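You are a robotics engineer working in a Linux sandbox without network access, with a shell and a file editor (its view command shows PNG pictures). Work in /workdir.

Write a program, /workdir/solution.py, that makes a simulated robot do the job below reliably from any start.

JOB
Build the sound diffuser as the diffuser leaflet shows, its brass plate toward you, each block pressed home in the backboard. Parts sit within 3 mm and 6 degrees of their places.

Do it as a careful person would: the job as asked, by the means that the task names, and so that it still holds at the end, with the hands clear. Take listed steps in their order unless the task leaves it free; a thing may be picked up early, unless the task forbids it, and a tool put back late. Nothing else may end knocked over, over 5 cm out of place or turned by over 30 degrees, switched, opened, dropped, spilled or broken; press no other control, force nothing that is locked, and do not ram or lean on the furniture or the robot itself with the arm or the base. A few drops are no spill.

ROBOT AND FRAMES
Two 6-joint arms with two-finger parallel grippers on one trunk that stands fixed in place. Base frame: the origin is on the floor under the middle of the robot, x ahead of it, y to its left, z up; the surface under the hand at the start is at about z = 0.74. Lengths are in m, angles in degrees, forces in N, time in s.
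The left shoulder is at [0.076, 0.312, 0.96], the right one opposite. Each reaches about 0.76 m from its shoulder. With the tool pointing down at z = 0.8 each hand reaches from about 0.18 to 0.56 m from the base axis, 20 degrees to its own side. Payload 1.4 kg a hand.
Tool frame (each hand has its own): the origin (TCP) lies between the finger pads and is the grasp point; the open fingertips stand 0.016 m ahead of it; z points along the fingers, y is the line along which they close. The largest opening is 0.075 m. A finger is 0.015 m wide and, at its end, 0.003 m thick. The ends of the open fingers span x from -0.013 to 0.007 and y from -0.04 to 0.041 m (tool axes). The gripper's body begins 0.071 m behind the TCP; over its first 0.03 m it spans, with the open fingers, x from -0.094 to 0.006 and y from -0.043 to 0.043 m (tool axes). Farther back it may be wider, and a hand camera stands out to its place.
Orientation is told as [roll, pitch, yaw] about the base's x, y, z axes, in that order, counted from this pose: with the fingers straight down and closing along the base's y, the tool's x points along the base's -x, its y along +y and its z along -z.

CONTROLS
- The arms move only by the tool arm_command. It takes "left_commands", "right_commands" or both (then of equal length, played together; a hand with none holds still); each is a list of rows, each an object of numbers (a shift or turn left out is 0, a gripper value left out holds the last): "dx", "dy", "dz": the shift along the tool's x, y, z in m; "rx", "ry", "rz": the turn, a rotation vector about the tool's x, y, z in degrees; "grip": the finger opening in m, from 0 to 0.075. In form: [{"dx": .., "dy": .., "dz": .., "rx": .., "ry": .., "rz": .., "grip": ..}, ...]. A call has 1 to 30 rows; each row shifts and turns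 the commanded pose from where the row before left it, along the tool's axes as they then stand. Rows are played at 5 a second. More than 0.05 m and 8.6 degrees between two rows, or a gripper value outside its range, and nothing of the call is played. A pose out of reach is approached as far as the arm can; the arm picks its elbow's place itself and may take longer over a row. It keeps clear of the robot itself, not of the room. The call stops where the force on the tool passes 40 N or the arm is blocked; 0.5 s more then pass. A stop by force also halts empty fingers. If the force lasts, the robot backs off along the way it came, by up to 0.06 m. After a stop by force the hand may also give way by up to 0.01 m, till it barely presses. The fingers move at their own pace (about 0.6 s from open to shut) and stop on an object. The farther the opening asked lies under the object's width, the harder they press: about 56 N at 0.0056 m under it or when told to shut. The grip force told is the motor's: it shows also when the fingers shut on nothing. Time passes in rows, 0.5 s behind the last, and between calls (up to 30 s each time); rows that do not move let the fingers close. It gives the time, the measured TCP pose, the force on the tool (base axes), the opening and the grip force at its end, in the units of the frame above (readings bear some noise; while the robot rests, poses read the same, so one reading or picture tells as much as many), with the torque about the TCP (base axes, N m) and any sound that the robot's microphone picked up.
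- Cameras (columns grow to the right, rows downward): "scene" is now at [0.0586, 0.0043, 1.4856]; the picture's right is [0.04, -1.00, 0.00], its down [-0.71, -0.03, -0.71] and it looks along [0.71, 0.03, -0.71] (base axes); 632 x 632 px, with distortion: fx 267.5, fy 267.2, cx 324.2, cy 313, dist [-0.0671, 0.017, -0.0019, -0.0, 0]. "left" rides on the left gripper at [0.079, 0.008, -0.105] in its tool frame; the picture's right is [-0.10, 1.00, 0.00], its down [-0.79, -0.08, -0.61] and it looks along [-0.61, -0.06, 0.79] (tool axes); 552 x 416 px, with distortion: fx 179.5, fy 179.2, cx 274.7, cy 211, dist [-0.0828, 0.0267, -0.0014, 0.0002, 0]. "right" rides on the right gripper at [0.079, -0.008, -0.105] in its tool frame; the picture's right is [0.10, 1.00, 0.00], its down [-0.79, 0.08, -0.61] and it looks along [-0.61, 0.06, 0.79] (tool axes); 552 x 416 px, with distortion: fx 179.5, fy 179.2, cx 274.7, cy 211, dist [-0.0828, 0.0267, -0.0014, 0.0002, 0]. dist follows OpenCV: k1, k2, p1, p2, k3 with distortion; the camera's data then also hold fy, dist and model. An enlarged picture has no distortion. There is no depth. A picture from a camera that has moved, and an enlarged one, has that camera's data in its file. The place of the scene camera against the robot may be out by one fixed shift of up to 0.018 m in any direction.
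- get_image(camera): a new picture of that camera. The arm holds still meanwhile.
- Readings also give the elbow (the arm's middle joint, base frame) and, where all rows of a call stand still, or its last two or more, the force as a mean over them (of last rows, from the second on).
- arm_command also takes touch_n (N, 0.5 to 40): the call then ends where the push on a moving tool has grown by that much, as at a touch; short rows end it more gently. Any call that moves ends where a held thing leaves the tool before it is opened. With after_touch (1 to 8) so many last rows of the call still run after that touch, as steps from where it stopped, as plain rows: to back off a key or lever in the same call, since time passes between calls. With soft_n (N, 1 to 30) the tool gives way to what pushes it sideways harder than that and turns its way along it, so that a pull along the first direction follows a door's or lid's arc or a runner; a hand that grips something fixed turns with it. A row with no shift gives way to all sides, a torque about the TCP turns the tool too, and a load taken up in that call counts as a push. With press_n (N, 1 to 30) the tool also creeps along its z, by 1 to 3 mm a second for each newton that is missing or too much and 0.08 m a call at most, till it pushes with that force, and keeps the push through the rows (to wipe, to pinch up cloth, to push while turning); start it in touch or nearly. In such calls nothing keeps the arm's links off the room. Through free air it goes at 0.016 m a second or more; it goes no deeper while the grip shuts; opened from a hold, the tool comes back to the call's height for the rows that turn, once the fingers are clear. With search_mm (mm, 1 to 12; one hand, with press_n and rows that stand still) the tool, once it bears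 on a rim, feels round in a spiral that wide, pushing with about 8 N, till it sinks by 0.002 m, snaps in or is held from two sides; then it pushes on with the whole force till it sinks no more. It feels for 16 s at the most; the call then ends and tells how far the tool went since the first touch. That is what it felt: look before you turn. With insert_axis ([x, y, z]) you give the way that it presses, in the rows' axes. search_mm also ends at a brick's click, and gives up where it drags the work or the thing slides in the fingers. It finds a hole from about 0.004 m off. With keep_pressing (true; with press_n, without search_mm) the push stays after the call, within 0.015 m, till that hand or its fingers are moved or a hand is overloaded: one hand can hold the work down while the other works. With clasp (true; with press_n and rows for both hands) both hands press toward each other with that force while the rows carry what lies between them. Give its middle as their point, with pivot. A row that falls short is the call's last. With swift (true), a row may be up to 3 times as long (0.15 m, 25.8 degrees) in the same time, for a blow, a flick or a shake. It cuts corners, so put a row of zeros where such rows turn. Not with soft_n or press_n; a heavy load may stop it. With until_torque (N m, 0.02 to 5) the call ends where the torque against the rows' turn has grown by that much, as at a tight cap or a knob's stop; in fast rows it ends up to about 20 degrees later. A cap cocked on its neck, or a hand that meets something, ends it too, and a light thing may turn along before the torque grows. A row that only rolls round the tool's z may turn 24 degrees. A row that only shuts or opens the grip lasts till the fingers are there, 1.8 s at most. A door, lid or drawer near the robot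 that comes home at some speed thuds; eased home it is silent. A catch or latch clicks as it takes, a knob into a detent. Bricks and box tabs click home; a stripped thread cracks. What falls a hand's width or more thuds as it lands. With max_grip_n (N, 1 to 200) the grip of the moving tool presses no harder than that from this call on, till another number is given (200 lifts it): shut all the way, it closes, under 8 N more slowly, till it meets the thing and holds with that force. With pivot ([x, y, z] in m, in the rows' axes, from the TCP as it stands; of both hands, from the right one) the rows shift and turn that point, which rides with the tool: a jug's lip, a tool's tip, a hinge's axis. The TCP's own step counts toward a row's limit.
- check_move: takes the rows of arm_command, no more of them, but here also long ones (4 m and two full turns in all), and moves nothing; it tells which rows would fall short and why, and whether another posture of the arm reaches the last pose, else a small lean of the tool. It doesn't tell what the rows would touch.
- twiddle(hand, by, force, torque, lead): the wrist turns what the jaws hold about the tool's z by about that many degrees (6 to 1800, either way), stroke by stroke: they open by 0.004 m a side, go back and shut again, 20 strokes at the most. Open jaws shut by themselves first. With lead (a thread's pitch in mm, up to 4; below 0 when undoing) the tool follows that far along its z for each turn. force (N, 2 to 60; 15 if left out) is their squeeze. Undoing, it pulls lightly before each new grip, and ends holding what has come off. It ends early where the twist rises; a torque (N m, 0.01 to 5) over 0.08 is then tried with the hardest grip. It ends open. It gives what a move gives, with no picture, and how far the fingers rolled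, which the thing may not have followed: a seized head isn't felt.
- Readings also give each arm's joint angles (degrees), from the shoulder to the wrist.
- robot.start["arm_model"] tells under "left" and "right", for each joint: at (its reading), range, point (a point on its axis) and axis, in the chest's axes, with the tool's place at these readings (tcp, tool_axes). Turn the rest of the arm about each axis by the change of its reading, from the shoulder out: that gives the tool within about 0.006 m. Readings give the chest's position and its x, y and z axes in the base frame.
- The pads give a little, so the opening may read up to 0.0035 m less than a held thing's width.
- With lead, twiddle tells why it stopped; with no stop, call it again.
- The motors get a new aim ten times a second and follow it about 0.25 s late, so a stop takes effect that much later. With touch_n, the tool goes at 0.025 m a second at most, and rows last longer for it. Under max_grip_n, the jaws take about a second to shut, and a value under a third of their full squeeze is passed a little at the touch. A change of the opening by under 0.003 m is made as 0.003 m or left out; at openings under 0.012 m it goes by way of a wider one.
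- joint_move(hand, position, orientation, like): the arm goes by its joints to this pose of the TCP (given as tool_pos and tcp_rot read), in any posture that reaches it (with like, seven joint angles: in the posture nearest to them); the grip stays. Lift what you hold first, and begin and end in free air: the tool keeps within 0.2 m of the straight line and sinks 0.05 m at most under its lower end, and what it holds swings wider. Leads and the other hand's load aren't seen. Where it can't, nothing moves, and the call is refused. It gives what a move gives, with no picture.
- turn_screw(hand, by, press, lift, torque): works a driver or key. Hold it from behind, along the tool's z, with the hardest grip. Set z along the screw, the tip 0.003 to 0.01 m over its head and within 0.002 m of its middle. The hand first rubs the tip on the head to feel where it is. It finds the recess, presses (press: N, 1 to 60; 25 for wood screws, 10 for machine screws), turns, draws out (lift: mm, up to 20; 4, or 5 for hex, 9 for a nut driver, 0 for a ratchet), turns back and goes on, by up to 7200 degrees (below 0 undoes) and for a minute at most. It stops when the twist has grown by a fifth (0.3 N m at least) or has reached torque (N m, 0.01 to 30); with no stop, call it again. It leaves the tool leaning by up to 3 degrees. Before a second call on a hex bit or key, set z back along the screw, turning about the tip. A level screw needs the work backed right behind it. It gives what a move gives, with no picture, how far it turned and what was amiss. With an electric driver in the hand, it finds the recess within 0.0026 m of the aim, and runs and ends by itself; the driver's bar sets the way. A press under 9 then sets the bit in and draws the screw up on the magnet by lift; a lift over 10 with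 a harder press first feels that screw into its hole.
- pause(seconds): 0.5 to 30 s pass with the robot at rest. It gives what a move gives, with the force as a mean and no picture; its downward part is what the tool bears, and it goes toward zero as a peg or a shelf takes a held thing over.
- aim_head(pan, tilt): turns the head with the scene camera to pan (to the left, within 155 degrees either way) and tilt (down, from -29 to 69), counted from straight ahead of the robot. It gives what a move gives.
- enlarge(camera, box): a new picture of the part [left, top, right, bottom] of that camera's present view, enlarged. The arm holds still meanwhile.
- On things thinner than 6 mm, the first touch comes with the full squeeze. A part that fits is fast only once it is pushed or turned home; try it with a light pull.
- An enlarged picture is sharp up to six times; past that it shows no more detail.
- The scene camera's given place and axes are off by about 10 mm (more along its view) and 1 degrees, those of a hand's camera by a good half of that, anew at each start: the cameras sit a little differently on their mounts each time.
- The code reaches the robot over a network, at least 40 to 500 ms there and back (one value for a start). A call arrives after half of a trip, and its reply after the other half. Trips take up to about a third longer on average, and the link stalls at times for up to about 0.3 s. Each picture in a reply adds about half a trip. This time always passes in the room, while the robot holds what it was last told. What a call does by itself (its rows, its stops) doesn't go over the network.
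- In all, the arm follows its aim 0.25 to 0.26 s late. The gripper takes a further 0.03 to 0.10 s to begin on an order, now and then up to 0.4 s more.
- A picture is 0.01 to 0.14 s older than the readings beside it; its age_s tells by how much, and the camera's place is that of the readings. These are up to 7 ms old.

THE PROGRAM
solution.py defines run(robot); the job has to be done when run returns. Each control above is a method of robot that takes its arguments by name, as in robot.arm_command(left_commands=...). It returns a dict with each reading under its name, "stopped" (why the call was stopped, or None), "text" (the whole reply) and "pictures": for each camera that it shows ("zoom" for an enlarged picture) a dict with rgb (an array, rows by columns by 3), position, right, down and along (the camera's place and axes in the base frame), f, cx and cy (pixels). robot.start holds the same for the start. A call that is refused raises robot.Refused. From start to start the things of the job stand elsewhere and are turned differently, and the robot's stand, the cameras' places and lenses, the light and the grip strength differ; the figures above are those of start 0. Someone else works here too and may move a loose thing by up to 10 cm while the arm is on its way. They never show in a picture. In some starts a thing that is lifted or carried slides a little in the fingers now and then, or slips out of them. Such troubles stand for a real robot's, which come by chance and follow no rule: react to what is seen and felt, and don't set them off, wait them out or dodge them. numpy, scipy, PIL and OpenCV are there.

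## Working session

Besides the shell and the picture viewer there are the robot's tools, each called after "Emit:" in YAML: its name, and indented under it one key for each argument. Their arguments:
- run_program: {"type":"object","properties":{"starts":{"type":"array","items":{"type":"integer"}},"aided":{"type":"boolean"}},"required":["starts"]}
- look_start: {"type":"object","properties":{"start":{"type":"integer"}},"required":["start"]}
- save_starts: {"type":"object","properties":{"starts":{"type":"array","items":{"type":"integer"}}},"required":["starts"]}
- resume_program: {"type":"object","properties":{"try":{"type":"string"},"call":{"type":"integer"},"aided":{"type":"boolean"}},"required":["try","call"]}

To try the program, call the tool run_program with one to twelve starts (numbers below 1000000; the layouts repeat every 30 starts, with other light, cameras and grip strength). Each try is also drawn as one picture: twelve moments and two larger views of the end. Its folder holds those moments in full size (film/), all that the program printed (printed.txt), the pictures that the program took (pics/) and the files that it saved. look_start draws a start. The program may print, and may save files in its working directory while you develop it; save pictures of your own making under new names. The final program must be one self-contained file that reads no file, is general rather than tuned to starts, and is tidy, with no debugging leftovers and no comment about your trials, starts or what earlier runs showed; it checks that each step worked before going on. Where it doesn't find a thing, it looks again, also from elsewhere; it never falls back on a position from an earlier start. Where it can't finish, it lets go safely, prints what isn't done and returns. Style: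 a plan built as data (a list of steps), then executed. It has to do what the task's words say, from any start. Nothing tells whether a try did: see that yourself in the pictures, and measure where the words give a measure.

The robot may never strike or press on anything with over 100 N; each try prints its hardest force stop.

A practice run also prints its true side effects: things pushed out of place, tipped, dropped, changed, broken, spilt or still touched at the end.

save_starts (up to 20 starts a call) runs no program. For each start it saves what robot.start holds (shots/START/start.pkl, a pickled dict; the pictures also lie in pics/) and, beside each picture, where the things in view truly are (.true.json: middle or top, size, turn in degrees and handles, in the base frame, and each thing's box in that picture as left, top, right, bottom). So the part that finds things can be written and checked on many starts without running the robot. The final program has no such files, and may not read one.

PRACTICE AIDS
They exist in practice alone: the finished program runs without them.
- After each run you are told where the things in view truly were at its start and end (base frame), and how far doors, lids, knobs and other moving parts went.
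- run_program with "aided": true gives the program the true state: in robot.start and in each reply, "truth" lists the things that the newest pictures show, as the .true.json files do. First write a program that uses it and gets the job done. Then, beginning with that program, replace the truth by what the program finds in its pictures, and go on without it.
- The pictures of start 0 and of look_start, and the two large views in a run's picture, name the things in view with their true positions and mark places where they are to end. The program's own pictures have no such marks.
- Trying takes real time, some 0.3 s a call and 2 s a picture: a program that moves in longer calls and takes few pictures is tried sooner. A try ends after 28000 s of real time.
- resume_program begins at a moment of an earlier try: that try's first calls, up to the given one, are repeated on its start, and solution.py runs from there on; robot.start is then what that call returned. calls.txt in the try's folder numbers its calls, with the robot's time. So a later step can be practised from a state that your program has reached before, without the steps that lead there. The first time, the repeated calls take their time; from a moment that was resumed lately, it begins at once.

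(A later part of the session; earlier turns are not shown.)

```bash
cd /workdir/dev; cat p7_a_scene.py p7_b_planner.py
```

```text
# ---------------------------------------------------------------- what is where

WORK_MIDDLE = np.array([0.55, 0.0, FLOOR_Z])


class Scene:
    """The design and the things on the table, as the cameras have shown them."""

    def __init__(self, link):
        self.head, self.arms = Head(link), link.arms
        self.design, self.board, self.tray, self.leaflet, self.loose = {}, None, None, None, []
        self.reference = None

    def bodies(self, without=None):
        return [body for body in [self.board, self.tray] + self.loose if body and body is not without]

    def obstacles(self, without=None):
        return [box for body in self.bodies(without) for box in body.boxes()] + ([self.leaflet] if self.leaflet else [])

    def lacking(self):
        """How many blocks of each kind the design needs beyond those that are seated, held or found."""
        known = list(self.board.seated.values()) + [block.kind for block in self.loose]
        known += [arm.held.kind for arm in self.arms if arm.held]
        return Counter(self.design.values()) - Counter(known)

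    def read_leaflet(self):
        for pan, tilt in ((0, 55), (25, 45), (-25, 45)):
            self.head.aim(pan, tilt)
            view = self.head.view(WORK_MIDDLE @ turn(-np.radians(pan) * Z), 0.62)
            found = read_plan_view(view)
            if found:
                foot = view.ground_point(found[1][2:].mean(axis=0), TABLE_Z + 0.02)
                closer = read_plan_view(self.head.view(foot + 0.04 * Z, 0.16))
                if closer and closer[0] == found[0]:
                    self.design = closer[0]
                    self.leaflet = Box(upright(*foot, 0), np.array([0, -0.1, -0.02]), np.array([0.1, 0.3, 0.25]))
                    return self.head.aim(0, 55) if pan else None
        raise Trouble("the leaflet's view from above was not found")

    def find_board(self, view):
        board = Board(IDENTITY, self.design)
        board.seated = self.board.seated if self.board else {}
        searches = [(WORK_MIDDLE + (BOARD[2] + 0.001) * Z, (0.2, 0.3), np.radians(yaws))
                    for yaws in (range(-12, 13, 4), range(-44, 45, 4))]
        if self.board:
            searches.insert(0, (self.board.pose.p, 0.012, [self.board.pose.yaw]))
        for middle, reach, yaws in searches:
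            pose_search(view, board, [], [upright(*middle, yaw) for yaw in yaws], grid(reach, 0.004))
            rig = view.rig
            if support_of(fit(view, FIXED if self.board else spread(0, 0.012, 0, 0), [(board, spread(0.01, 0, 0, 2))],
                              lambda: solids_of([board]), narrowing(3))) > 0.6:
                self.board = board
                return
            view.rig = rig
        raise Trouble("the backboard was not found with its plate toward the robot")

    def find_tray(self, view):
        """Finds the tray round the backboard; the two together also tell how the head camera sits."""
        self.tray = Tray(IDENTITY)
        poses = [upright(*self.board.pose.p[:2], FLOOR_Z, self.board.pose.yaw + yaw) for yaw in np.radians(range(-12, 13))]
        pose_search(view, self.tray, solids_of([self.board]), poses, grid((0.1, 0.26), 0.004))
        bodies = self.bodies()
        fit(view, spread(0.01, 0.012, 1, 0), [(body, spread(0.02, 0, 0, 3)) for body in bodies],
            lambda: solids_of(bodies), narrowing(3))
        self.head.note_sighting(view)

    def hands(self):
        """The solids of the grippers and of what they hold."""
        return ([solid for arm in self.arms for solid in gripper_solids(arm.tool, arm.gap)]
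                + solids_of([arm.load() for arm in self.arms if arm.held]))

    def near_tray(self, points):
        area = Box(self.tray.pose, np.array([-0.4, -0.5, -1]), np.array([0.2, 0.5, 1]))
        return (area.distance(points) < 0) & (self.leaflet.distance(points) > 0.015)

    def find_loose(self, views, attitudes=ATTITUDES):
        """Adds the lacking blocks that the views show; each that is found may make another one plain."""
        while self.lacking():
            searches = [Search(view, self.bodies(), self.hands(), self.reference) for view in views]
            candidates = [(block, search) for search in searches for kind, count in self.lacking().items()
                          for block in search.candidates(kind, attitudes, self.near_tray, 20 + 4 * count)]
            found = best_blocks(candidates, self.lacking(), self.obstacles())
            if not found:
                break
            self.loose += found

    def still_there(self, view, block):
        """Whether the head's picture shows the block where it was, or cannot tell."""
        around, twin = solids_of(self.bodies(without=block)) + self.hands(), Block(block.kind, block.pose)
        (count, support), = fit(view, FIXED, [(twin, spread(0.003, 0, 0, 3))], lambda: around + solids_of([twin]),
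                                narrowing(2))
        return not block.doubted and (count < 8 or support > 0.65)

    def survey(self):
        """Finds the backboard and the loose blocks, with both hands out of the head's view."""
        view = self.head.view(WORK_MIDDLE, 0.62)
        self.find_board(view)
        if not self.tray:
            self.find_tray(view)
            self.reference = board_colour(view, self.board, solids_of(self.bodies()))
            self.find_loose([view], UPRIGHT)
        else:
            self.loose = [block for block in self.loose if self.still_there(view, block)]
        for back in (0, 0.24):
            if self.lacking():
                self.find_loose([self.head.view(self.tray.pose.apply([-back, aside, 0]), 0.32) for aside in (0.24, -0.24)])

    def match(self, arm, view, wide):
        """Moves the view's rig and the loose blocks to where the picture shows them; tells how each body agrees."""
        bodies = [self.board] + self.loose
        starts, guess = [body.pose for body in bodies], view.rig

        def solids():
            held = [arm.load(view.rig)] if arm.held else []
            return solids_of(bodies + held) + gripper_solids(view.rig, arm.gap)

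        tries = []
        for reach, rolls, count in ((2.5, (0,), 1), (11, (-6, -3, 0, 3, 6), 3))[wide:]:
            view.rig = guess
            for rig in swing_search(view, bodies, solids(), reach, rolls)[:count]:
                view.rig = rig
                results = fit(view, spread(0.012, 0.012, 3, 3), [(self.board, FIXED)] + [
                    (block, spread(0.002, 0, 0, 1.5)) for block in self.loose], solids, narrowing(10))
                tries.append((support_of(results), view.rig, [body.pose for body in bodies], results))
                for body, pose in zip(bodies, starts):
                    body.pose = pose
            support, view.rig, poses, results = max(tries, key=lambda entry: entry[0])
            if support > 0.62:
                break
        if support < 0.5:
            view.rig = guess
            raise Trouble(f"the {arm.hand} hand's picture does not show the things where they were")
        results = dict(zip(bodies, results))
        for body, pose in zip(bodies, poses):
            if results[body][1] > 0.55:
                body.pose = pose
            elif results[body][0] >= 10 and body is not self.board:
                results[body] = max(results[body], look_nearby(view, body, solids), key=lambda result: result[1])
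        return results

    def look(self, arm, target=None, wide=False):
        """Corrects the tool's pose, the things near it and the held block from a picture of the hand's camera."""
        view, read = arm.view()
        for wide in (False, True)[wide:]:
            astray = [body for body, (count, support) in self.match(arm, view, wide).items()
                      if (count >= 10 and support < 0.45 if body is target else count >= 20 and support < 0.35
                          and not body.doubted)]
            if not astray:
                break
        else:
            astray[0].doubted = True
            raise Trouble(f"the {astray[0].name} is not where it was")
        arm.note_sighting(read, view.rig)
        if arm.held:
            around = solids_of([self.board] + self.loose) + gripper_solids(view.rig, arm.gap)
            pose, support = locate_held(view, arm.held, around)
            arm.held.doubted = support < 0.4
            if support > 0.5:
                arm.held.pose = pose


# ---------------------------------------------------------------- choosing blocks, hands and grips

STANDING = [turn(np.radians(yaw) * Z) for yaw in range(0, 360, 30)]
LYING = [turn(yaw * Z) @ turn(pitch * Y) for yaw in (0, np.pi) for pitch in (-np.pi / 2, np.pi / 2)]


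@dataclass
class Take:
    """How an arm is to take a block: the block's pose with the chosen sides along y, and the tool's pose in that."""
    arm: Arm
    block: Block
    pose: Pose
    grip: Pose
    opening: float = OPEN
    cost: float = 0.0


class Planner:
    def __init__(self, scene):
        self.scene, self.arms = scene, scene.arms

    def way_is_open(self, arm, block, grip, start, goal):
        """Whether the arm can carry the block in that grip from the one pose to the other."""
        points = np.vstack([gripper_points(SIDE, arm.side), block_points(Block(block.kind, grip.inverse()))])
        way = route(start @ grip, goal @ grip, points, Relief(self.scene.obstacles(block), CLEAR + 0.005))
        return np.isfinite(arm.strain(way)).all()

    def take_for(self, kind, cell):
        """The way to take a standing block for the cell, such that the other cells of this kind can be served too."""
        scene, board = self.scene, self.scene.board
        cells = [other for other, wanted in scene.design.items() if wanted == kind and other not in board.seated]
        blocks = [block for block in scene.loose if block.kind == kind and block.standing]
        blocks = [block for block in blocks if board.bears(block)][:1] or blocks
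        if not blocks or overlaps(Block(kind, board.seat(cell)), scene.obstacles(without=blocks[0])):
            return None
        grips, grip_costs = top_grips(kind)
        room = Room(scene.obstacles(without=blocks[0] if len(blocks) == 1 else None))
        place = np.array([room.costs(arm, kind, [(board.seat(other), grip) for other in cells for grip in grips])
                          for arm in self.arms]).reshape(2, len(cells), 1, 1, len(grips))
        pick = np.zeros((2, 1, len(blocks), 4, len(grips)))
        for k, block in enumerate(blocks):
            room = Room(scene.obstacles(without=block))
            poses = [quarter_turns(block.pose, count) for count in range(4)]
            for a, arm in enumerate(self.arms):
                pick[a, 0, k] = room.costs(arm, kind, list(itertools.product(poses, grips))).reshape(4, -1)
            pick[:, 0, k] += np.array([[3 * pose.yaw ** 2] for pose in poses])
        costs = place + pick + grip_costs
        rows, columns = linear_sum_assignment(np.minimum(costs.min(axis=(0, 3, 4)), 100))
        matched = np.arange(len(blocks)) == dict(zip(rows, columns)).get(cells.index(cell))
        own = costs[:, cells.index(cell)] + 50 * ~matched[:, None, None]
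        for flat in np.argsort(own, axis=None)[:np.isfinite(own).sum()]:
            a, k, count, g = np.unravel_index(flat, own.shape)
            pose = quarter_turns(blocks[k].pose, count)
            if self.way_is_open(self.arms[a], blocks[k], grips[g], pose, board.seat(cell)):
                return Take(self.arms[a], blocks[k], pose, grips[g])
        return None

    def grip_serves(self, arm, cell):
        """Whether the block, as it now lies in the fingers, can be brought home in the cell."""
        grip = arm.held.pose.inverse()
        tool = self.scene.board.seat(cell) @ grip
        return (arm.held.kind == self.scene.design[cell] and not arm.held.doubted and points_down(tool)
                and grip.p[2] < arm.held.height + 0.008 and arm.reaches([tool, tool.shifted(0.04 * Z)])
                and Relief(self.scene.obstacles(), -0.002).lift(tool.apply(gripper_points(SIDE, arm.side))) <= 0)

    def takes(self, block, attitudes):
        """The ways to take a block, however it lies, and to turn it to one of the attitudes; the cheapest first.

        Where the hand cannot be turned square to the block, it comes askew and wide open, and shutting turns the block.
        """
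        room, others = Room(self.scene.obstacles()), self.scene.obstacles(without=block)
        grips = [(grip, cost) for grip, cost in zip(*side_grips(block.kind))
                 if any(points_down(Pose(R @ grip.R, grip.p)) for R in attitudes)]
        takes = []
        for skew, opening, extra in ((0, OPEN + 0.004, 0), (0, WIDE_OPEN, 1.5), (25, WIDE_OPEN, 8), (-25, WIDE_OPEN, 8)):
            options = []
            for count, (grip, cost) in itertools.product(range(4), grips):
                pose = quarter_turns(block.pose, count)
                tool = (pose @ grip).nudged(np.radians([0, 0, 0, 0, 0, skew]))
                if points_down(tool) and not (skew and overlaps(Block(block.kind, tool @ grip.inverse()), others)):
                    options.append((pose, pose.inverse() @ tool, cost + extra + slant_cost(tool)))
            for arm in self.arms:
                costs = room.costs(arm, block.kind, [option[:2] for option in options], opening)
                takes += [Take(arm, block, pose, grip, opening, cost + more)
                          for (pose, grip, cost), more in zip(options, costs) if np.isfinite(more)]
        return sorted(takes, key=lambda take: take.cost)

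    def places(self, block, attitudes):
        """Poses for the block on the free spots of the table in front of the tray."""
        tray = self.scene.tray.pose
        others = [box for other in self.scene.loose if other is not block for box in other.boxes()]
        for spot in tray.apply(grid((0, 0.43), 0.06) + [-TRAY[0] / 2 - 0.085, 0, -TRAY[2]]):
            if all(box.distance(spot + 0.02 * Z) > 0.08 for box in others):
                for attitude in tray.R @ attitudes:
                    placed = Block(block.kind, Pose(attitude, spot - attitude[:, 2] * block.height / 2))
                    yield placed.pose.shifted((spot[2] - placed.corners()[:, 2].min()) * Z)

    def best_place(self, arm, block, tool, held, attitudes, near):
        """The cost and the pose of the best place, about that far to the left, to carry the block to in that hold."""
        grip = held.inverse()
        places = [pose for pose in self.places(block, attitudes) if points_down(pose @ grip)]
        costs = Room(self.scene.obstacles(without=block)).costs(arm, block.kind, [(pose, grip) for pose in places])
        costs += [15 * abs(pose.p[1] - near) + slant_cost(pose @ grip) + 0.5 * np.sum(tool.twist_to(pose @ grip)[3:] ** 2)
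                  for pose in places]
        for k in np.argsort(costs)[:min(np.isfinite(costs).sum(), 6)]:
            if self.way_is_open(arm, block, grip, tool @ held, places[k]):
                return costs[k], places[k]
        return np.inf, None

    def take_to_move(self, block, near):
        """The way to take the block so as to stand it up in the open; failing that, to lay it where that can be done."""
        for attitudes in (STANDING, LYING):
            takes = self.takes(block, attitudes)[:20]
            costs = [take.cost + self.best_place(take.arm, block, take.pose @ take.grip, squared_up(take.grip.inverse()),
                                                 attitudes, near)[0] for take in takes]
            if np.isfinite(costs).any():
                return takes[np.argmin(costs)]
        return None
```

```bash
cd /workdir/dev; cat p7_c_job.py tail.py
```

```text
# ---------------------------------------------------------------- the job

TRIES = 12
STIR = np.array([[-3, 0, -5], [0, 3, -5], [3, 0, -5], [0, -3, -5], [-3, 0, -5], [0, 0, -3.0]])
PRESS_FORCES = (20, 25, 30)


class Job:
    def __init__(self, robot):
        self.link = Link(robot)
        self.arms, self.scene = self.link.arms, Scene(self.link)
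        self.planner = Planner(self.scene)
        self.pressed = Counter()

    @property
    def board(self):
        return self.scene.board

    # ------------------------------------------------------------ moving and looking about

    def travel(self, arm, goal, grip=None):
        """Takes the tool over everything to a pose above the goal; the empty hand stays high if it can."""
        points = gripper_points(round(max(arm.gap, grip or 0), 3), arm.side)
        if arm.held:
            points = np.vstack([points, block_points(arm.held)])
        relief = Relief(self.scene.obstacles(), CLEAR)
        for lowest in (0.0,) if arm.held else (OVER_ALL, 0.0):
            poses = route(arm.tool, goal, points, relief, lowest)
            if arm.reaches(poses[1:]) and (not lowest or np.isfinite(arm.strain(poses[-1:])).all()):
                if poses[0].p[2] > arm.tool.p[2] + 0.004:
                    arm.move(poses[0], step=0.025, rests=0)
                arm.error = arm.error_at(poses[-1].p)
                return arm.move(*poses[1:], step=0.025 if arm.held else 0.04, grip=grip)
        raise Trouble(f"the {arm.hand} hand has no way to {goal.p.round(3)}")

    def park(self, arm):
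        goal = leaning([0.30, 0.40 * arm.side, 1.0], 25)
        if np.linalg.norm(arm.tool.p - goal.p) > 0.03:
            self.travel(arm, goal)

    def park_other(self, arm):
        self.park(self.arms[arm is self.arms[0]])

    def clear_view(self):
        for arm in sorted(self.arms, key=lambda arm: abs(arm.tool.p[1])):
            self.park(arm)

    def calibrate(self, arm):
        """Finds how the camera sits on the hand and what the hand's readings are off by."""
        front = self.scene.tray.pose.p[0] - TRAY[0] / 2
        for back, aside in ((0.15, 0.22), (0.18, 0.28), (0.2, 0.16)):
            self.travel(arm, leaning([front - back, aside * arm.side, OVER_ALL], 0), grip=0.075)
            arm.mount = arm.given_mount
            mount = mount_from_fingertips(arm.view(TIP_BOX)[0], arm.gap)
            if mount:
                arm.mount = mount
                self.travel(arm, leaning([front - 0.05, self.board.pose.p[1] + 0.17 * arm.side, OVER_ALL + 0.03], 10))
                self.scene.look(arm, wide=True)
                return self.park(arm)
        raise Trouble(f"the {arm.hand} fingertips were not found in the hand's picture")

    def search_by_hand(self):
        """Looks with the hands' cameras, behind the backboard and beside it, for blocks that the head does not see."""
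        for arm in self.arms:
            for ahead, aside, tilt, yaw in ((-0.02, 0.27, 15, -55), (-0.1, 0.3, 5, 0)):
                if self.scene.lacking() and not arm.held:
                    position = self.board.pose.apply([ahead, aside * arm.side, 0.19])
                    self.travel(arm, leaning(position, tilt, np.radians(yaw) * arm.side))
                    self.scene.scan(arm)
            self.park(arm)

    # ------------------------------------------------------------ taking a block and letting it go

    def hover(self, take):
        """Brings the open hand over the block; gives how far above the grip its fingertips are just clear of it."""
        tool = take.pose @ take.grip
        clear = take.block.corners()[:, 2].max() - tool.p[2] + 0.026
        self.park_other(take.arm)
        self.travel(take.arm, tool.shifted((clear + 0.022) * Z), grip=take.opening)
        return clear

    def pick(self, take):
        arm, block, grip = take.arm, take.block, take.grip
        block.pose = take.pose
        for height, step in ((self.hover(take), 0.02), (0.001, 0.01)):
            self.scene.look(arm, target=block)
            arm.move((block.pose @ grip).shifted(height * Z), step=step)
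        for _ in range(3):
            miss = arm.tool.p - (block.pose @ grip).p
            if abs(miss[2] - 0.0005) < 0.003 and np.abs(miss).max() < 0.004:
                break
            arm.move(block.pose @ grip, step=0.006)
        arm.set_grip(0.0)
        if not arm.grips_block:
            block.doubted = True
            raise Trouble(f"the fingers did not close on the {block.name}")
        self.scene.loose.remove(block)
        arm.held, self.link.snapped = Block(block.kind, squared_up(arm.tool.inverse() @ block.pose)), False

    def release(self, arm, opening=OPEN):
        arm.held = None
        arm.set_grip(opening)

    def put_down(self, arm, near):
        """Stands the held block on a free spot of the table, or else lays it there."""
        self.park_other(arm)
        for _ in range(2):
            places = (self.planner.best_place(arm, arm.load(), arm.tool, arm.held.pose, attitudes, near)[1]
                      for attitudes in (STANDING, LYING))
            place = next(filter(None, places), None)
            if not place:
                raise Trouble(f"there is no place to put the {arm.held.name} down")
            before = arm.held.pose
            self.travel(arm, (place @ before.inverse()).shifted(0.035 * Z))
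            self.scene.look(arm)
            if np.linalg.norm(before.twist_to(arm.held.pose)[3:]) < np.radians(4):
                break
        tool = place @ arm.held.pose.inverse()
        arm.move(tool.shifted(0.012 * Z), step=0.012)
        for height in np.arange(0.004, -0.025, -0.004):
            arm.move(tool.shifted(height * Z), step=0.005, free=False)
            if arm.tool.p[2] - tool.p[2] - height > 0.006:
                break
        arm.error = arm.error + np.r_[0, 0, place.p[2] - arm.load().pose.p[2], 0, 0, 0]
        arm.move(tool, step=0.005, free=False)
        self.scene.loose.append(Block(arm.held.kind, place))
        self.release(arm, OPEN + 0.008)

    def spot_for(self, block, kind, cell):
        """How far to the left to put a block down: before its cell if it is wanted now, else well out of the way."""
        return self.board.seat(cell).p[1] if block.kind == kind else np.copysign(0.45, block.pose.p[1])

    def set_right(self, block, near):
        """Does the next thing toward standing the block in the open, if a hand can get at it: a close look, or a move."""
        take = self.planner.take_to_move(block, near)
        if take and not block.examined:
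            self.hover(take)
            self.scene.scan(take.arm, block)
        elif take:
            self.pick(take)
            self.put_down(take.arm, near)
        return take is not None

    def fetch(self, kind, cell):
        """Gives the arm that holds a block for the cell. First it sets right what has fallen or is in the way."""
        scene = self.scene
        for arm in self.arms:
            if arm.held and self.planner.grip_serves(arm, cell):
                return arm
            if arm.held:
                self.put_down(arm, self.spot_for(arm.load(), kind, cell))
        for _ in range(TRIES):
            strays = [block for block in scene.loose if (self.board.bears(block) or block.kind == kind)
                      and not (block.kind == kind and block.standing and (block.examined or not self.board.bears(block)))]
            if any(self.set_right(block, self.spot_for(block, kind, cell)) for block in strays):
                continue
            take = self.planner.take_for(kind, cell)
            if take:
                self.pick(take)
                return take.arm
            wanted = np.array([block.middle for block in scene.loose if block.kind == kind] + [self.board.seat(cell).p])
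            apart = {block: np.linalg.norm(wanted - block.middle, axis=1).min() for block in scene.loose}
            if not any(self.set_right(block, self.spot_for(block, kind, cell)) for block in sorted(apart, key=apart.get)
                       if apart[block] < 0.16 and not block.put_down):
                break
        raise Trouble(f"no hand can bring a {kind} block to its socket")

    # ------------------------------------------------------------ seating a block

    def gates(self, cell):
        """The heights over the seat at which the block must be well aligned, each with the best offset there.

        These are the tops of the neighbours, and last the socket's rim. A push of the leaning tool drives the block
        outward, so the tenon is brought down on the near side of its socket.
        """
        tops = {}
        for step in ((1, 0), (-1, 0), (0, 1), (0, -1)):
            other = (cell[0] + step[0], cell[1] + step[1])
            if other in self.board.seated:
                tops[step] = HEIGHTS[self.board.seated[other]]
        gates = [(top, 0.0012 * sum(np.r_[step, 0] for step in tops if tops[step] >= top) - 0.0005 * X)
                 for top in sorted(set(tops.values()), reverse=True)]
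        return gates + [(TENON, -0.0013 * X)]

    def off_seat(self, arm, cell):
        return self.board.seat(cell).inverse().apply(arm.load().pose.p)

    def lower(self, arm, cell):
        """Brings the held block down between its neighbours until its tenon is in the socket."""
        def tool_for(offset):
            return self.board.seat(cell) @ Pose(np.eye(3), offset) @ arm.held.pose.inverse()

        if np.all(np.abs(self.off_seat(arm, cell)) < 0.005):
            return
        gates = self.gates(cell)
        self.park_other(arm)
        self.travel(arm, tool_for((gates[0][0] + 0.02) * Z))
        for _ in range(12 + 4 * len(gates)):
            if self.link.snapped:
                return
            self.scene.look(arm, target=self.board)
            here = self.off_seat(arm, cell)
            ahead = [(top, aside) for top, aside in gates if here[2] > top - 0.005]
            if not ahead:
                return
            if not self.planner.grip_serves(arm, cell):
                raise Trouble(f"the {arm.held.name} has slid too far in the fingers")
            top, aside = ahead[0]
            if here[2] > top + 0.035:
                arm.move(tool_for(aside + (top + 0.022) * Z), step=0.015)
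            elif here[2] > top + 0.010:
                arm.move(tool_for(aside + (top + 0.005) * Z), step=0.01)
            elif here[2] < top + 0.0015 or np.abs(here - aside)[:2].max() > 0.003:
                arm.move(arm.tool.shifted((top + 0.014 - here[2]) * Z), step=0.01)
                arm.move(tool_for(aside + (top + 0.005) * Z), step=0.008)
            else:
                arm.move(tool_for(aside + (top - 0.008) * Z), step=0.004, free=False)
                if top == TENON and self.off_seat(arm, cell)[2] > top - 0.005:
                    arm.push(arm.load().pose.p, *STIR)
        raise Trouble(f"the {arm.held.name} did not go into its socket")

    def press(self, arm):
        """Pushes the block down, a little harder each time, until it is heard to snap home."""
        way = 0.12 * unit((arm.tool.p - arm.kinematics.points[0]) * [1, 1, 0]) - Z
        for force in PRESS_FORCES:
            arm.push(arm.load().pose.p, *np.outer([force, force, force, 4], way), step=0.022, rests=0)
            if self.link.snapped:
                break
        arm.relax()

    def seat(self, kind, cell):
        """Seats a block. One that gives no snap is let go, found anew and pressed again; then it must be home."""
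        if cell in self.board.seated:
            return
        arm = self.fetch(kind, cell)
        try:
            self.lower(arm, cell)
            self.press(arm)
            self.pressed[cell] += 1
        finally:
            if (self.link.snapped or self.pressed[cell] > 2) and np.abs(self.off_seat(arm, cell)[:2]).max() < 0.012:
                self.board.seated[cell] = kind
                self.release(arm)
        if arm.held:
            self.scene.loose.append(arm.load())
            self.scene.loose[-1].doubted = True
            self.release(arm)
            raise Trouble(f"the {kind} block did not snap home")

    # ------------------------------------------------------------ working through a plan

    def let_go_of_strays(self):
        """Opens each hand that has no proper hold of a block."""
        for arm in self.arms:
            if not (arm.held and arm.grips_block) and (arm.gap < OPEN - 0.003 or arm.reading("finger_force") > 5):
                self.release(arm, np.clip(arm.gap + 0.012, OPEN, 0.075))

    def regroup(self):
        """After a trouble: draws back and looks at everything again."""
        self.let_go_of_strays()
        self.clear_view()
        if self.board:
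            self.scene.survey()
            self.search_by_hand()

    def give_up(self):
        """Puts down what the hands hold and moves them clear, as far as that can be done."""
        for _ in range(3):
            try:
                self.let_go_of_strays()
                for arm in self.arms:
                    if arm.held:
                        self.put_down(arm, arm.tool.p[1])
                return self.clear_view()
            except Trouble as trouble:
                print(f"Let go: {trouble}")

    def work_through(self, steps):
        """Does the steps in their order, each until it works; gives those that are left undone."""
        for index, step in enumerate(steps):
            for attempt in range(TRIES):
                try:
                    if attempt:
                        self.regroup()
                    step.action(*step.arguments)
                    break
                except Trouble as trouble:
                    print(f"{step.name}: {trouble}")
            else:
                return steps[index:]
        return []


@dataclass
class Step:
    name: str
    action: object
    arguments: tuple = ()


def preparation(job):
    return [Step("Move the hands out of view", job.clear_view),
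            Step("Read the leaflet", job.scene.read_leaflet),
            Step("Find the backboard and the blocks", job.scene.survey),
            *(Step(f"Calibrate the {arm.hand} hand", job.calibrate, (arm,)) for arm in job.arms),
            Step("Look for hidden blocks", job.search_by_hand)]


def assembly(job):
    """The leaflet's steps: kind by kind from the shortest up, and within a kind from the back row forward."""
    design = job.scene.design
    return [*(Step(f"Seat the {kind} block of row {cell[0] + 1}, column {cell[1] + 1}", job.seat, (kind, cell))
              for kind in HEIGHTS for cell in sorted(design) if design[cell] == kind),
            Step("Move the hands clear", job.clear_view),
            Step("Check the diffuser", job.scene.check_diffuser)]


def run(robot):
    job = Job(robot)
    undone = job.work_through(preparation(job))
    undone = undone + assembly(job) if undone else job.work_through(assembly(job))
    if undone:
        job.give_up()
        print("Not done:", "; ".join(step.name for step in undone))
    else:
        print("The diffuser is built.")


import pickle, time, traceback
_L = open('log.txt', 'w'); _P = []; _N = [0]; _T = [0.0]; _TRUTH = [None]
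def _log(*a):
    _L.write(f'[{_N[0]:4d} {_T[0]:6.1f}] ' + ' '.join(str(np.round(x, 1)) if isinstance(x, np.ndarray) else str(x) for x in a) + '\n'); _L.flush()
_HOME = np.array([(.45,.22),(.61,-.29),(.53,-.215),(.51,.295),(.45,-.215),(.45,.145),(.53,.22),(.53,.145),(.51,-.365),(.45,-.29),(.61,.145),(.61,.22),(.61,-.215),(.53,-.29)])
_SEEN = []; _B = [np.array([.52, -.035])]
def _odd(truth):
    j = _JOB[0]
    for t in truth:
        c = np.array(t.get('centre', [9, 9, 9]))
        if 'backboard' in t['name'] and np.linalg.norm(c[:2] - _B[0]) > .003:
            _B[0] = c[:2]; _log('ODD', t['name'], t['centre'], t['yaw'])
        if 'block' not in t['name']: continue
        if np.linalg.norm(_HOME - c[:2], axis=1).min() < .002 and t['tilt'] < 3: continue
        if any(a.held and np.linalg.norm(a.read.p - c) < .075 and t['name'].startswith(a.held.kind) for a in j.arms): continue
        if abs(c[0] - _B[0][0]) < .06 and abs(c[1] - _B[0][1]) < .1 and t['tilt'] < 3 and t['foot_top_z'][0] < .763: continue
        if any(np.linalg.norm(c - s) < .002 for s in _SEEN): continue
        _SEEN.append(c); _log('ODD', t['name'], t['centre'], 'yaw', t['yaw'], 'tilt', t['tilt'])
class _Rec:
    def __init__(s, r): s._r = r; s.start = r.start; s.Refused = r.Refused
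    def __getattr__(s, name):
        def call(**kw):
            out = getattr(s._r, name)(**kw); _N[0] += 1; _T[0] = out.get('time_s', _T[0])
            if out.get('truth') and name == 'enlarge': _TRUTH[0] = out['truth']; _odd(out['truth'])
            heard = [l for l in out['text'].split('\n') if 'heard' in l]
            if heard or out.get('stopped'): _log('   !!', name, heard, (out.get('stopped') or '').replace(' (left hand)', '').replace(' (right hand)', '')[:60])
            return out
        return call
def _wrap(cls, name, before=None, after=None):
    f = getattr(cls, name)
    def g(*a, **k):
        if before: before(*a, **k)
        t = time.process_time()
        r = f(*a, **k)
        if after: after(r, time.process_time() - t, *a, **k)
        return r
    setattr(cls, name, g)
_JOB = [None]
def _held(arm):
    if not arm.held: return ''
    j = _JOB[0].scene; b = arm.load(); loc = j.board.pose.inverse() @ b.pose
    off = min((loc.p - cell_offset(c) for c in j.design), key=lambda v: np.linalg.norm(v[:2]))
    return f'held off {np.round(off*1e3,1)} rot {np.round(np.degrees(turn_vector(loc.R)),1)} tcp-in-block {np.round(arm.held.pose.inverse().p*1e3,1)}'
_wrap(Arm, 'move', after=lambda r, dt, arm, *p, **k: _log('  move', arm.hand, len(p), 'to', p[-1].p * 1e3, 'miss', (arm.tool.p - p[-1].p) * 1e3, 'F', arm.reading('force'), 'gap', arm.gap, _held(arm)))
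_wrap(Arm, 'push', after=lambda r, dt, arm, p, *f, **k: _log('  push', len(f), np.array(f[-1]), 'F', arm.reading('force'), 'T', arm.reading('ft_torque') * 10, _held(arm)))
_wrap(Arm, 'set_grip', after=lambda r, dt, arm, g: _log('  grip', g, arm.gap, arm.reading('finger_force'), 'F', arm.reading('force')))
_M = []
def _before_move(arm, *p, **k): arm._b = arm.angles
def _after_move(r, dt, arm, *p, **k):
    _M.append(dict(n=_N[0], hand=arm.hand, before=arm._b, after=arm.angles, aimed=arm.kinematics.inverse([arm.aim], arm.angles)[0][0], held=arm.held and arm.held.kind, count=len(p), miss=arm.tool.p - p[-1].p, **k))
_wrap(Arm, 'move', _before_move, _after_move)
_R = [None]
_wrap(Scene, 'match', after=lambda r, dt, *a: _R.__setitem__(0, r))
_lh = locate_held
def locate_held(view, held, solids):
    pose, sup = _lh(view, held, solids); d = held.pose.twist_to(pose)
    if sup < .7 or np.linalg.norm(pose.inverse().p - held.pose.inverse().p) > .004 or np.linalg.norm(d[3:]) > .07: _log('    LOAD', round(sup, 2), 'tib change', (pose.inverse().p - held.pose.inverse().p) * 1e3, np.degrees(d[3:]))
    return pose, sup
def _after_look(r, dt, scene, arm, *a, **k):
    r = _R[0]
    _log('  look', arm.hand, f'{dt:.1f}s sup {support_of(list(r.values())):.2f} n {sum(c for c,_ in r.values())} err', arm.error[:3] * 1e3, np.degrees(arm.error[3:]), 'low', [(b.name, c, round(s, 2)) for b, (c, s) in r.items() if c > 5 and s < .55], _held(arm))
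_wrap(Scene, 'look', after=_after_look)
_wrap(Job, 'choose', after=lambda r, dt, job, *a: _log('choose', a, f'{dt:.1f}s', *((r[0].hand, r[1].pose.p * 1e3, 'yaw', round(np.degrees(r[1].pose.yaw)), 'tilt', round(np.degrees(np.arccos(-r[2].R[2, 2]))), 'depth', round((r[1].height - r[2].p[2]) * 1e3)) if r else ('none',))))
_wrap(Scene, 'survey', after=lambda r, dt, s: _log('survey', f'{dt:.1f}s', 'board', s.board.pose.p * 1e3, round(np.degrees(s.board.pose.yaw), 1), [(b.kind[0], *np.round(b.pose.p[:2] * 1e3).astype(int).tolist(), round(np.degrees(b.pose.yaw))) if b.pose.R[2, 2] > .999 else (b.kind[0], 'FALLEN', np.round(b.middle * 1e3).astype(int).tolist(), np.round(b.pose.R[:, 2], 2).tolist()) for b in s.loose]))
for _n in ('pick', 'lower', 'press', 'regroup', 'calibrate', 'set_down', 'drag', 'set_right'):
    if hasattr(Job, _n): _wrap(Job, _n, before=lambda job, *a, _n=_n: _log(_n))
def _state():
    j = _JOB[0].scene
    return dict(n=_N[0], board=(j.board.pose.R, j.board.pose.p), tray=(j.tray.pose.R, j.tray.pose.p), seated=dict(j.board.seated), design=j.design, reference=j.reference, leaflet=j.leaflet.pose.p,
                loose=[(b.kind, b.pose.R, b.pose.p) for b in j.loose], truth=_TRUTH[0], head_error=j.head.error)
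_view = Arm.view
def _view2(arm, box=HAND_BOX):
    view, read = _view(arm, box)
    if box is not HAND_BOX: return view, read
    _P.append(dict(_state(), hand=arm.hand, f=view.f, centre=view.centre, read=(read.R, read.p), error=arm.error, mount=(arm.mount.R, arm.mount.p), gap=arm.gap,
                   held=arm.held and (arm.held.kind, arm.held.pose.R, arm.held.pose.p)))
    return view, read
Arm.view = _view2
_wrap(Job, '__init__', after=lambda r, dt, job, robot: _JOB.__setitem__(0, job))
_print = print
def print(*a):
    _print(*a); _log('PRINT', *a)
_MAIN = [run]
def run(robot):
    try:
        _MAIN[0](_Rec(robot))
    except Exception:
        _log(traceback.format_exc()); raise
    finally:
        pickle.dump(_P, open('looks.pkl', 'wb')); pickle.dump(_M, open('moves.pkl', 'wb'))
```

```bash
cd /workdir; ls; ls dev
```

```text
dev
pics
runs
shots
solution.py
start0
S.py
a1.py
a2.py
a3.py
a4.py
a5.py
build.sh
cand0.pkl
cand1.pkl
data.py
dd.py
e1.py
e10.py
e11.py
e2.py
e3.py
e4.py
e5.py
e6.py
e7.py
e8.py
e9.py
explib.py
explib2.py
f1.py
f2.py
f2_0.txt
f2_1.txt
f3.py
found0.pkl
found1.pkl
g1.py
g2.py
g3.py
g4.py
g5.py
h1.py
kin.py
mont.py
old
p1_base.py
p2_fit.py
p3_hand_vision.py
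p4_survey.py
p5_arm.py
p6_plan.py
p7_a_scene.py
p7_b_planner.py
p7_c_job.py
r1.py
r2.py
r3.py
replay.py
res.pkl
show.sh
t1.py
t10.py
t11.py
t12.py
t13.py
t2.py
t3.py
t4.py
t5.py
t6.py
t7.py
t8.py
t9.py
tail.py
v021
viz.py
```

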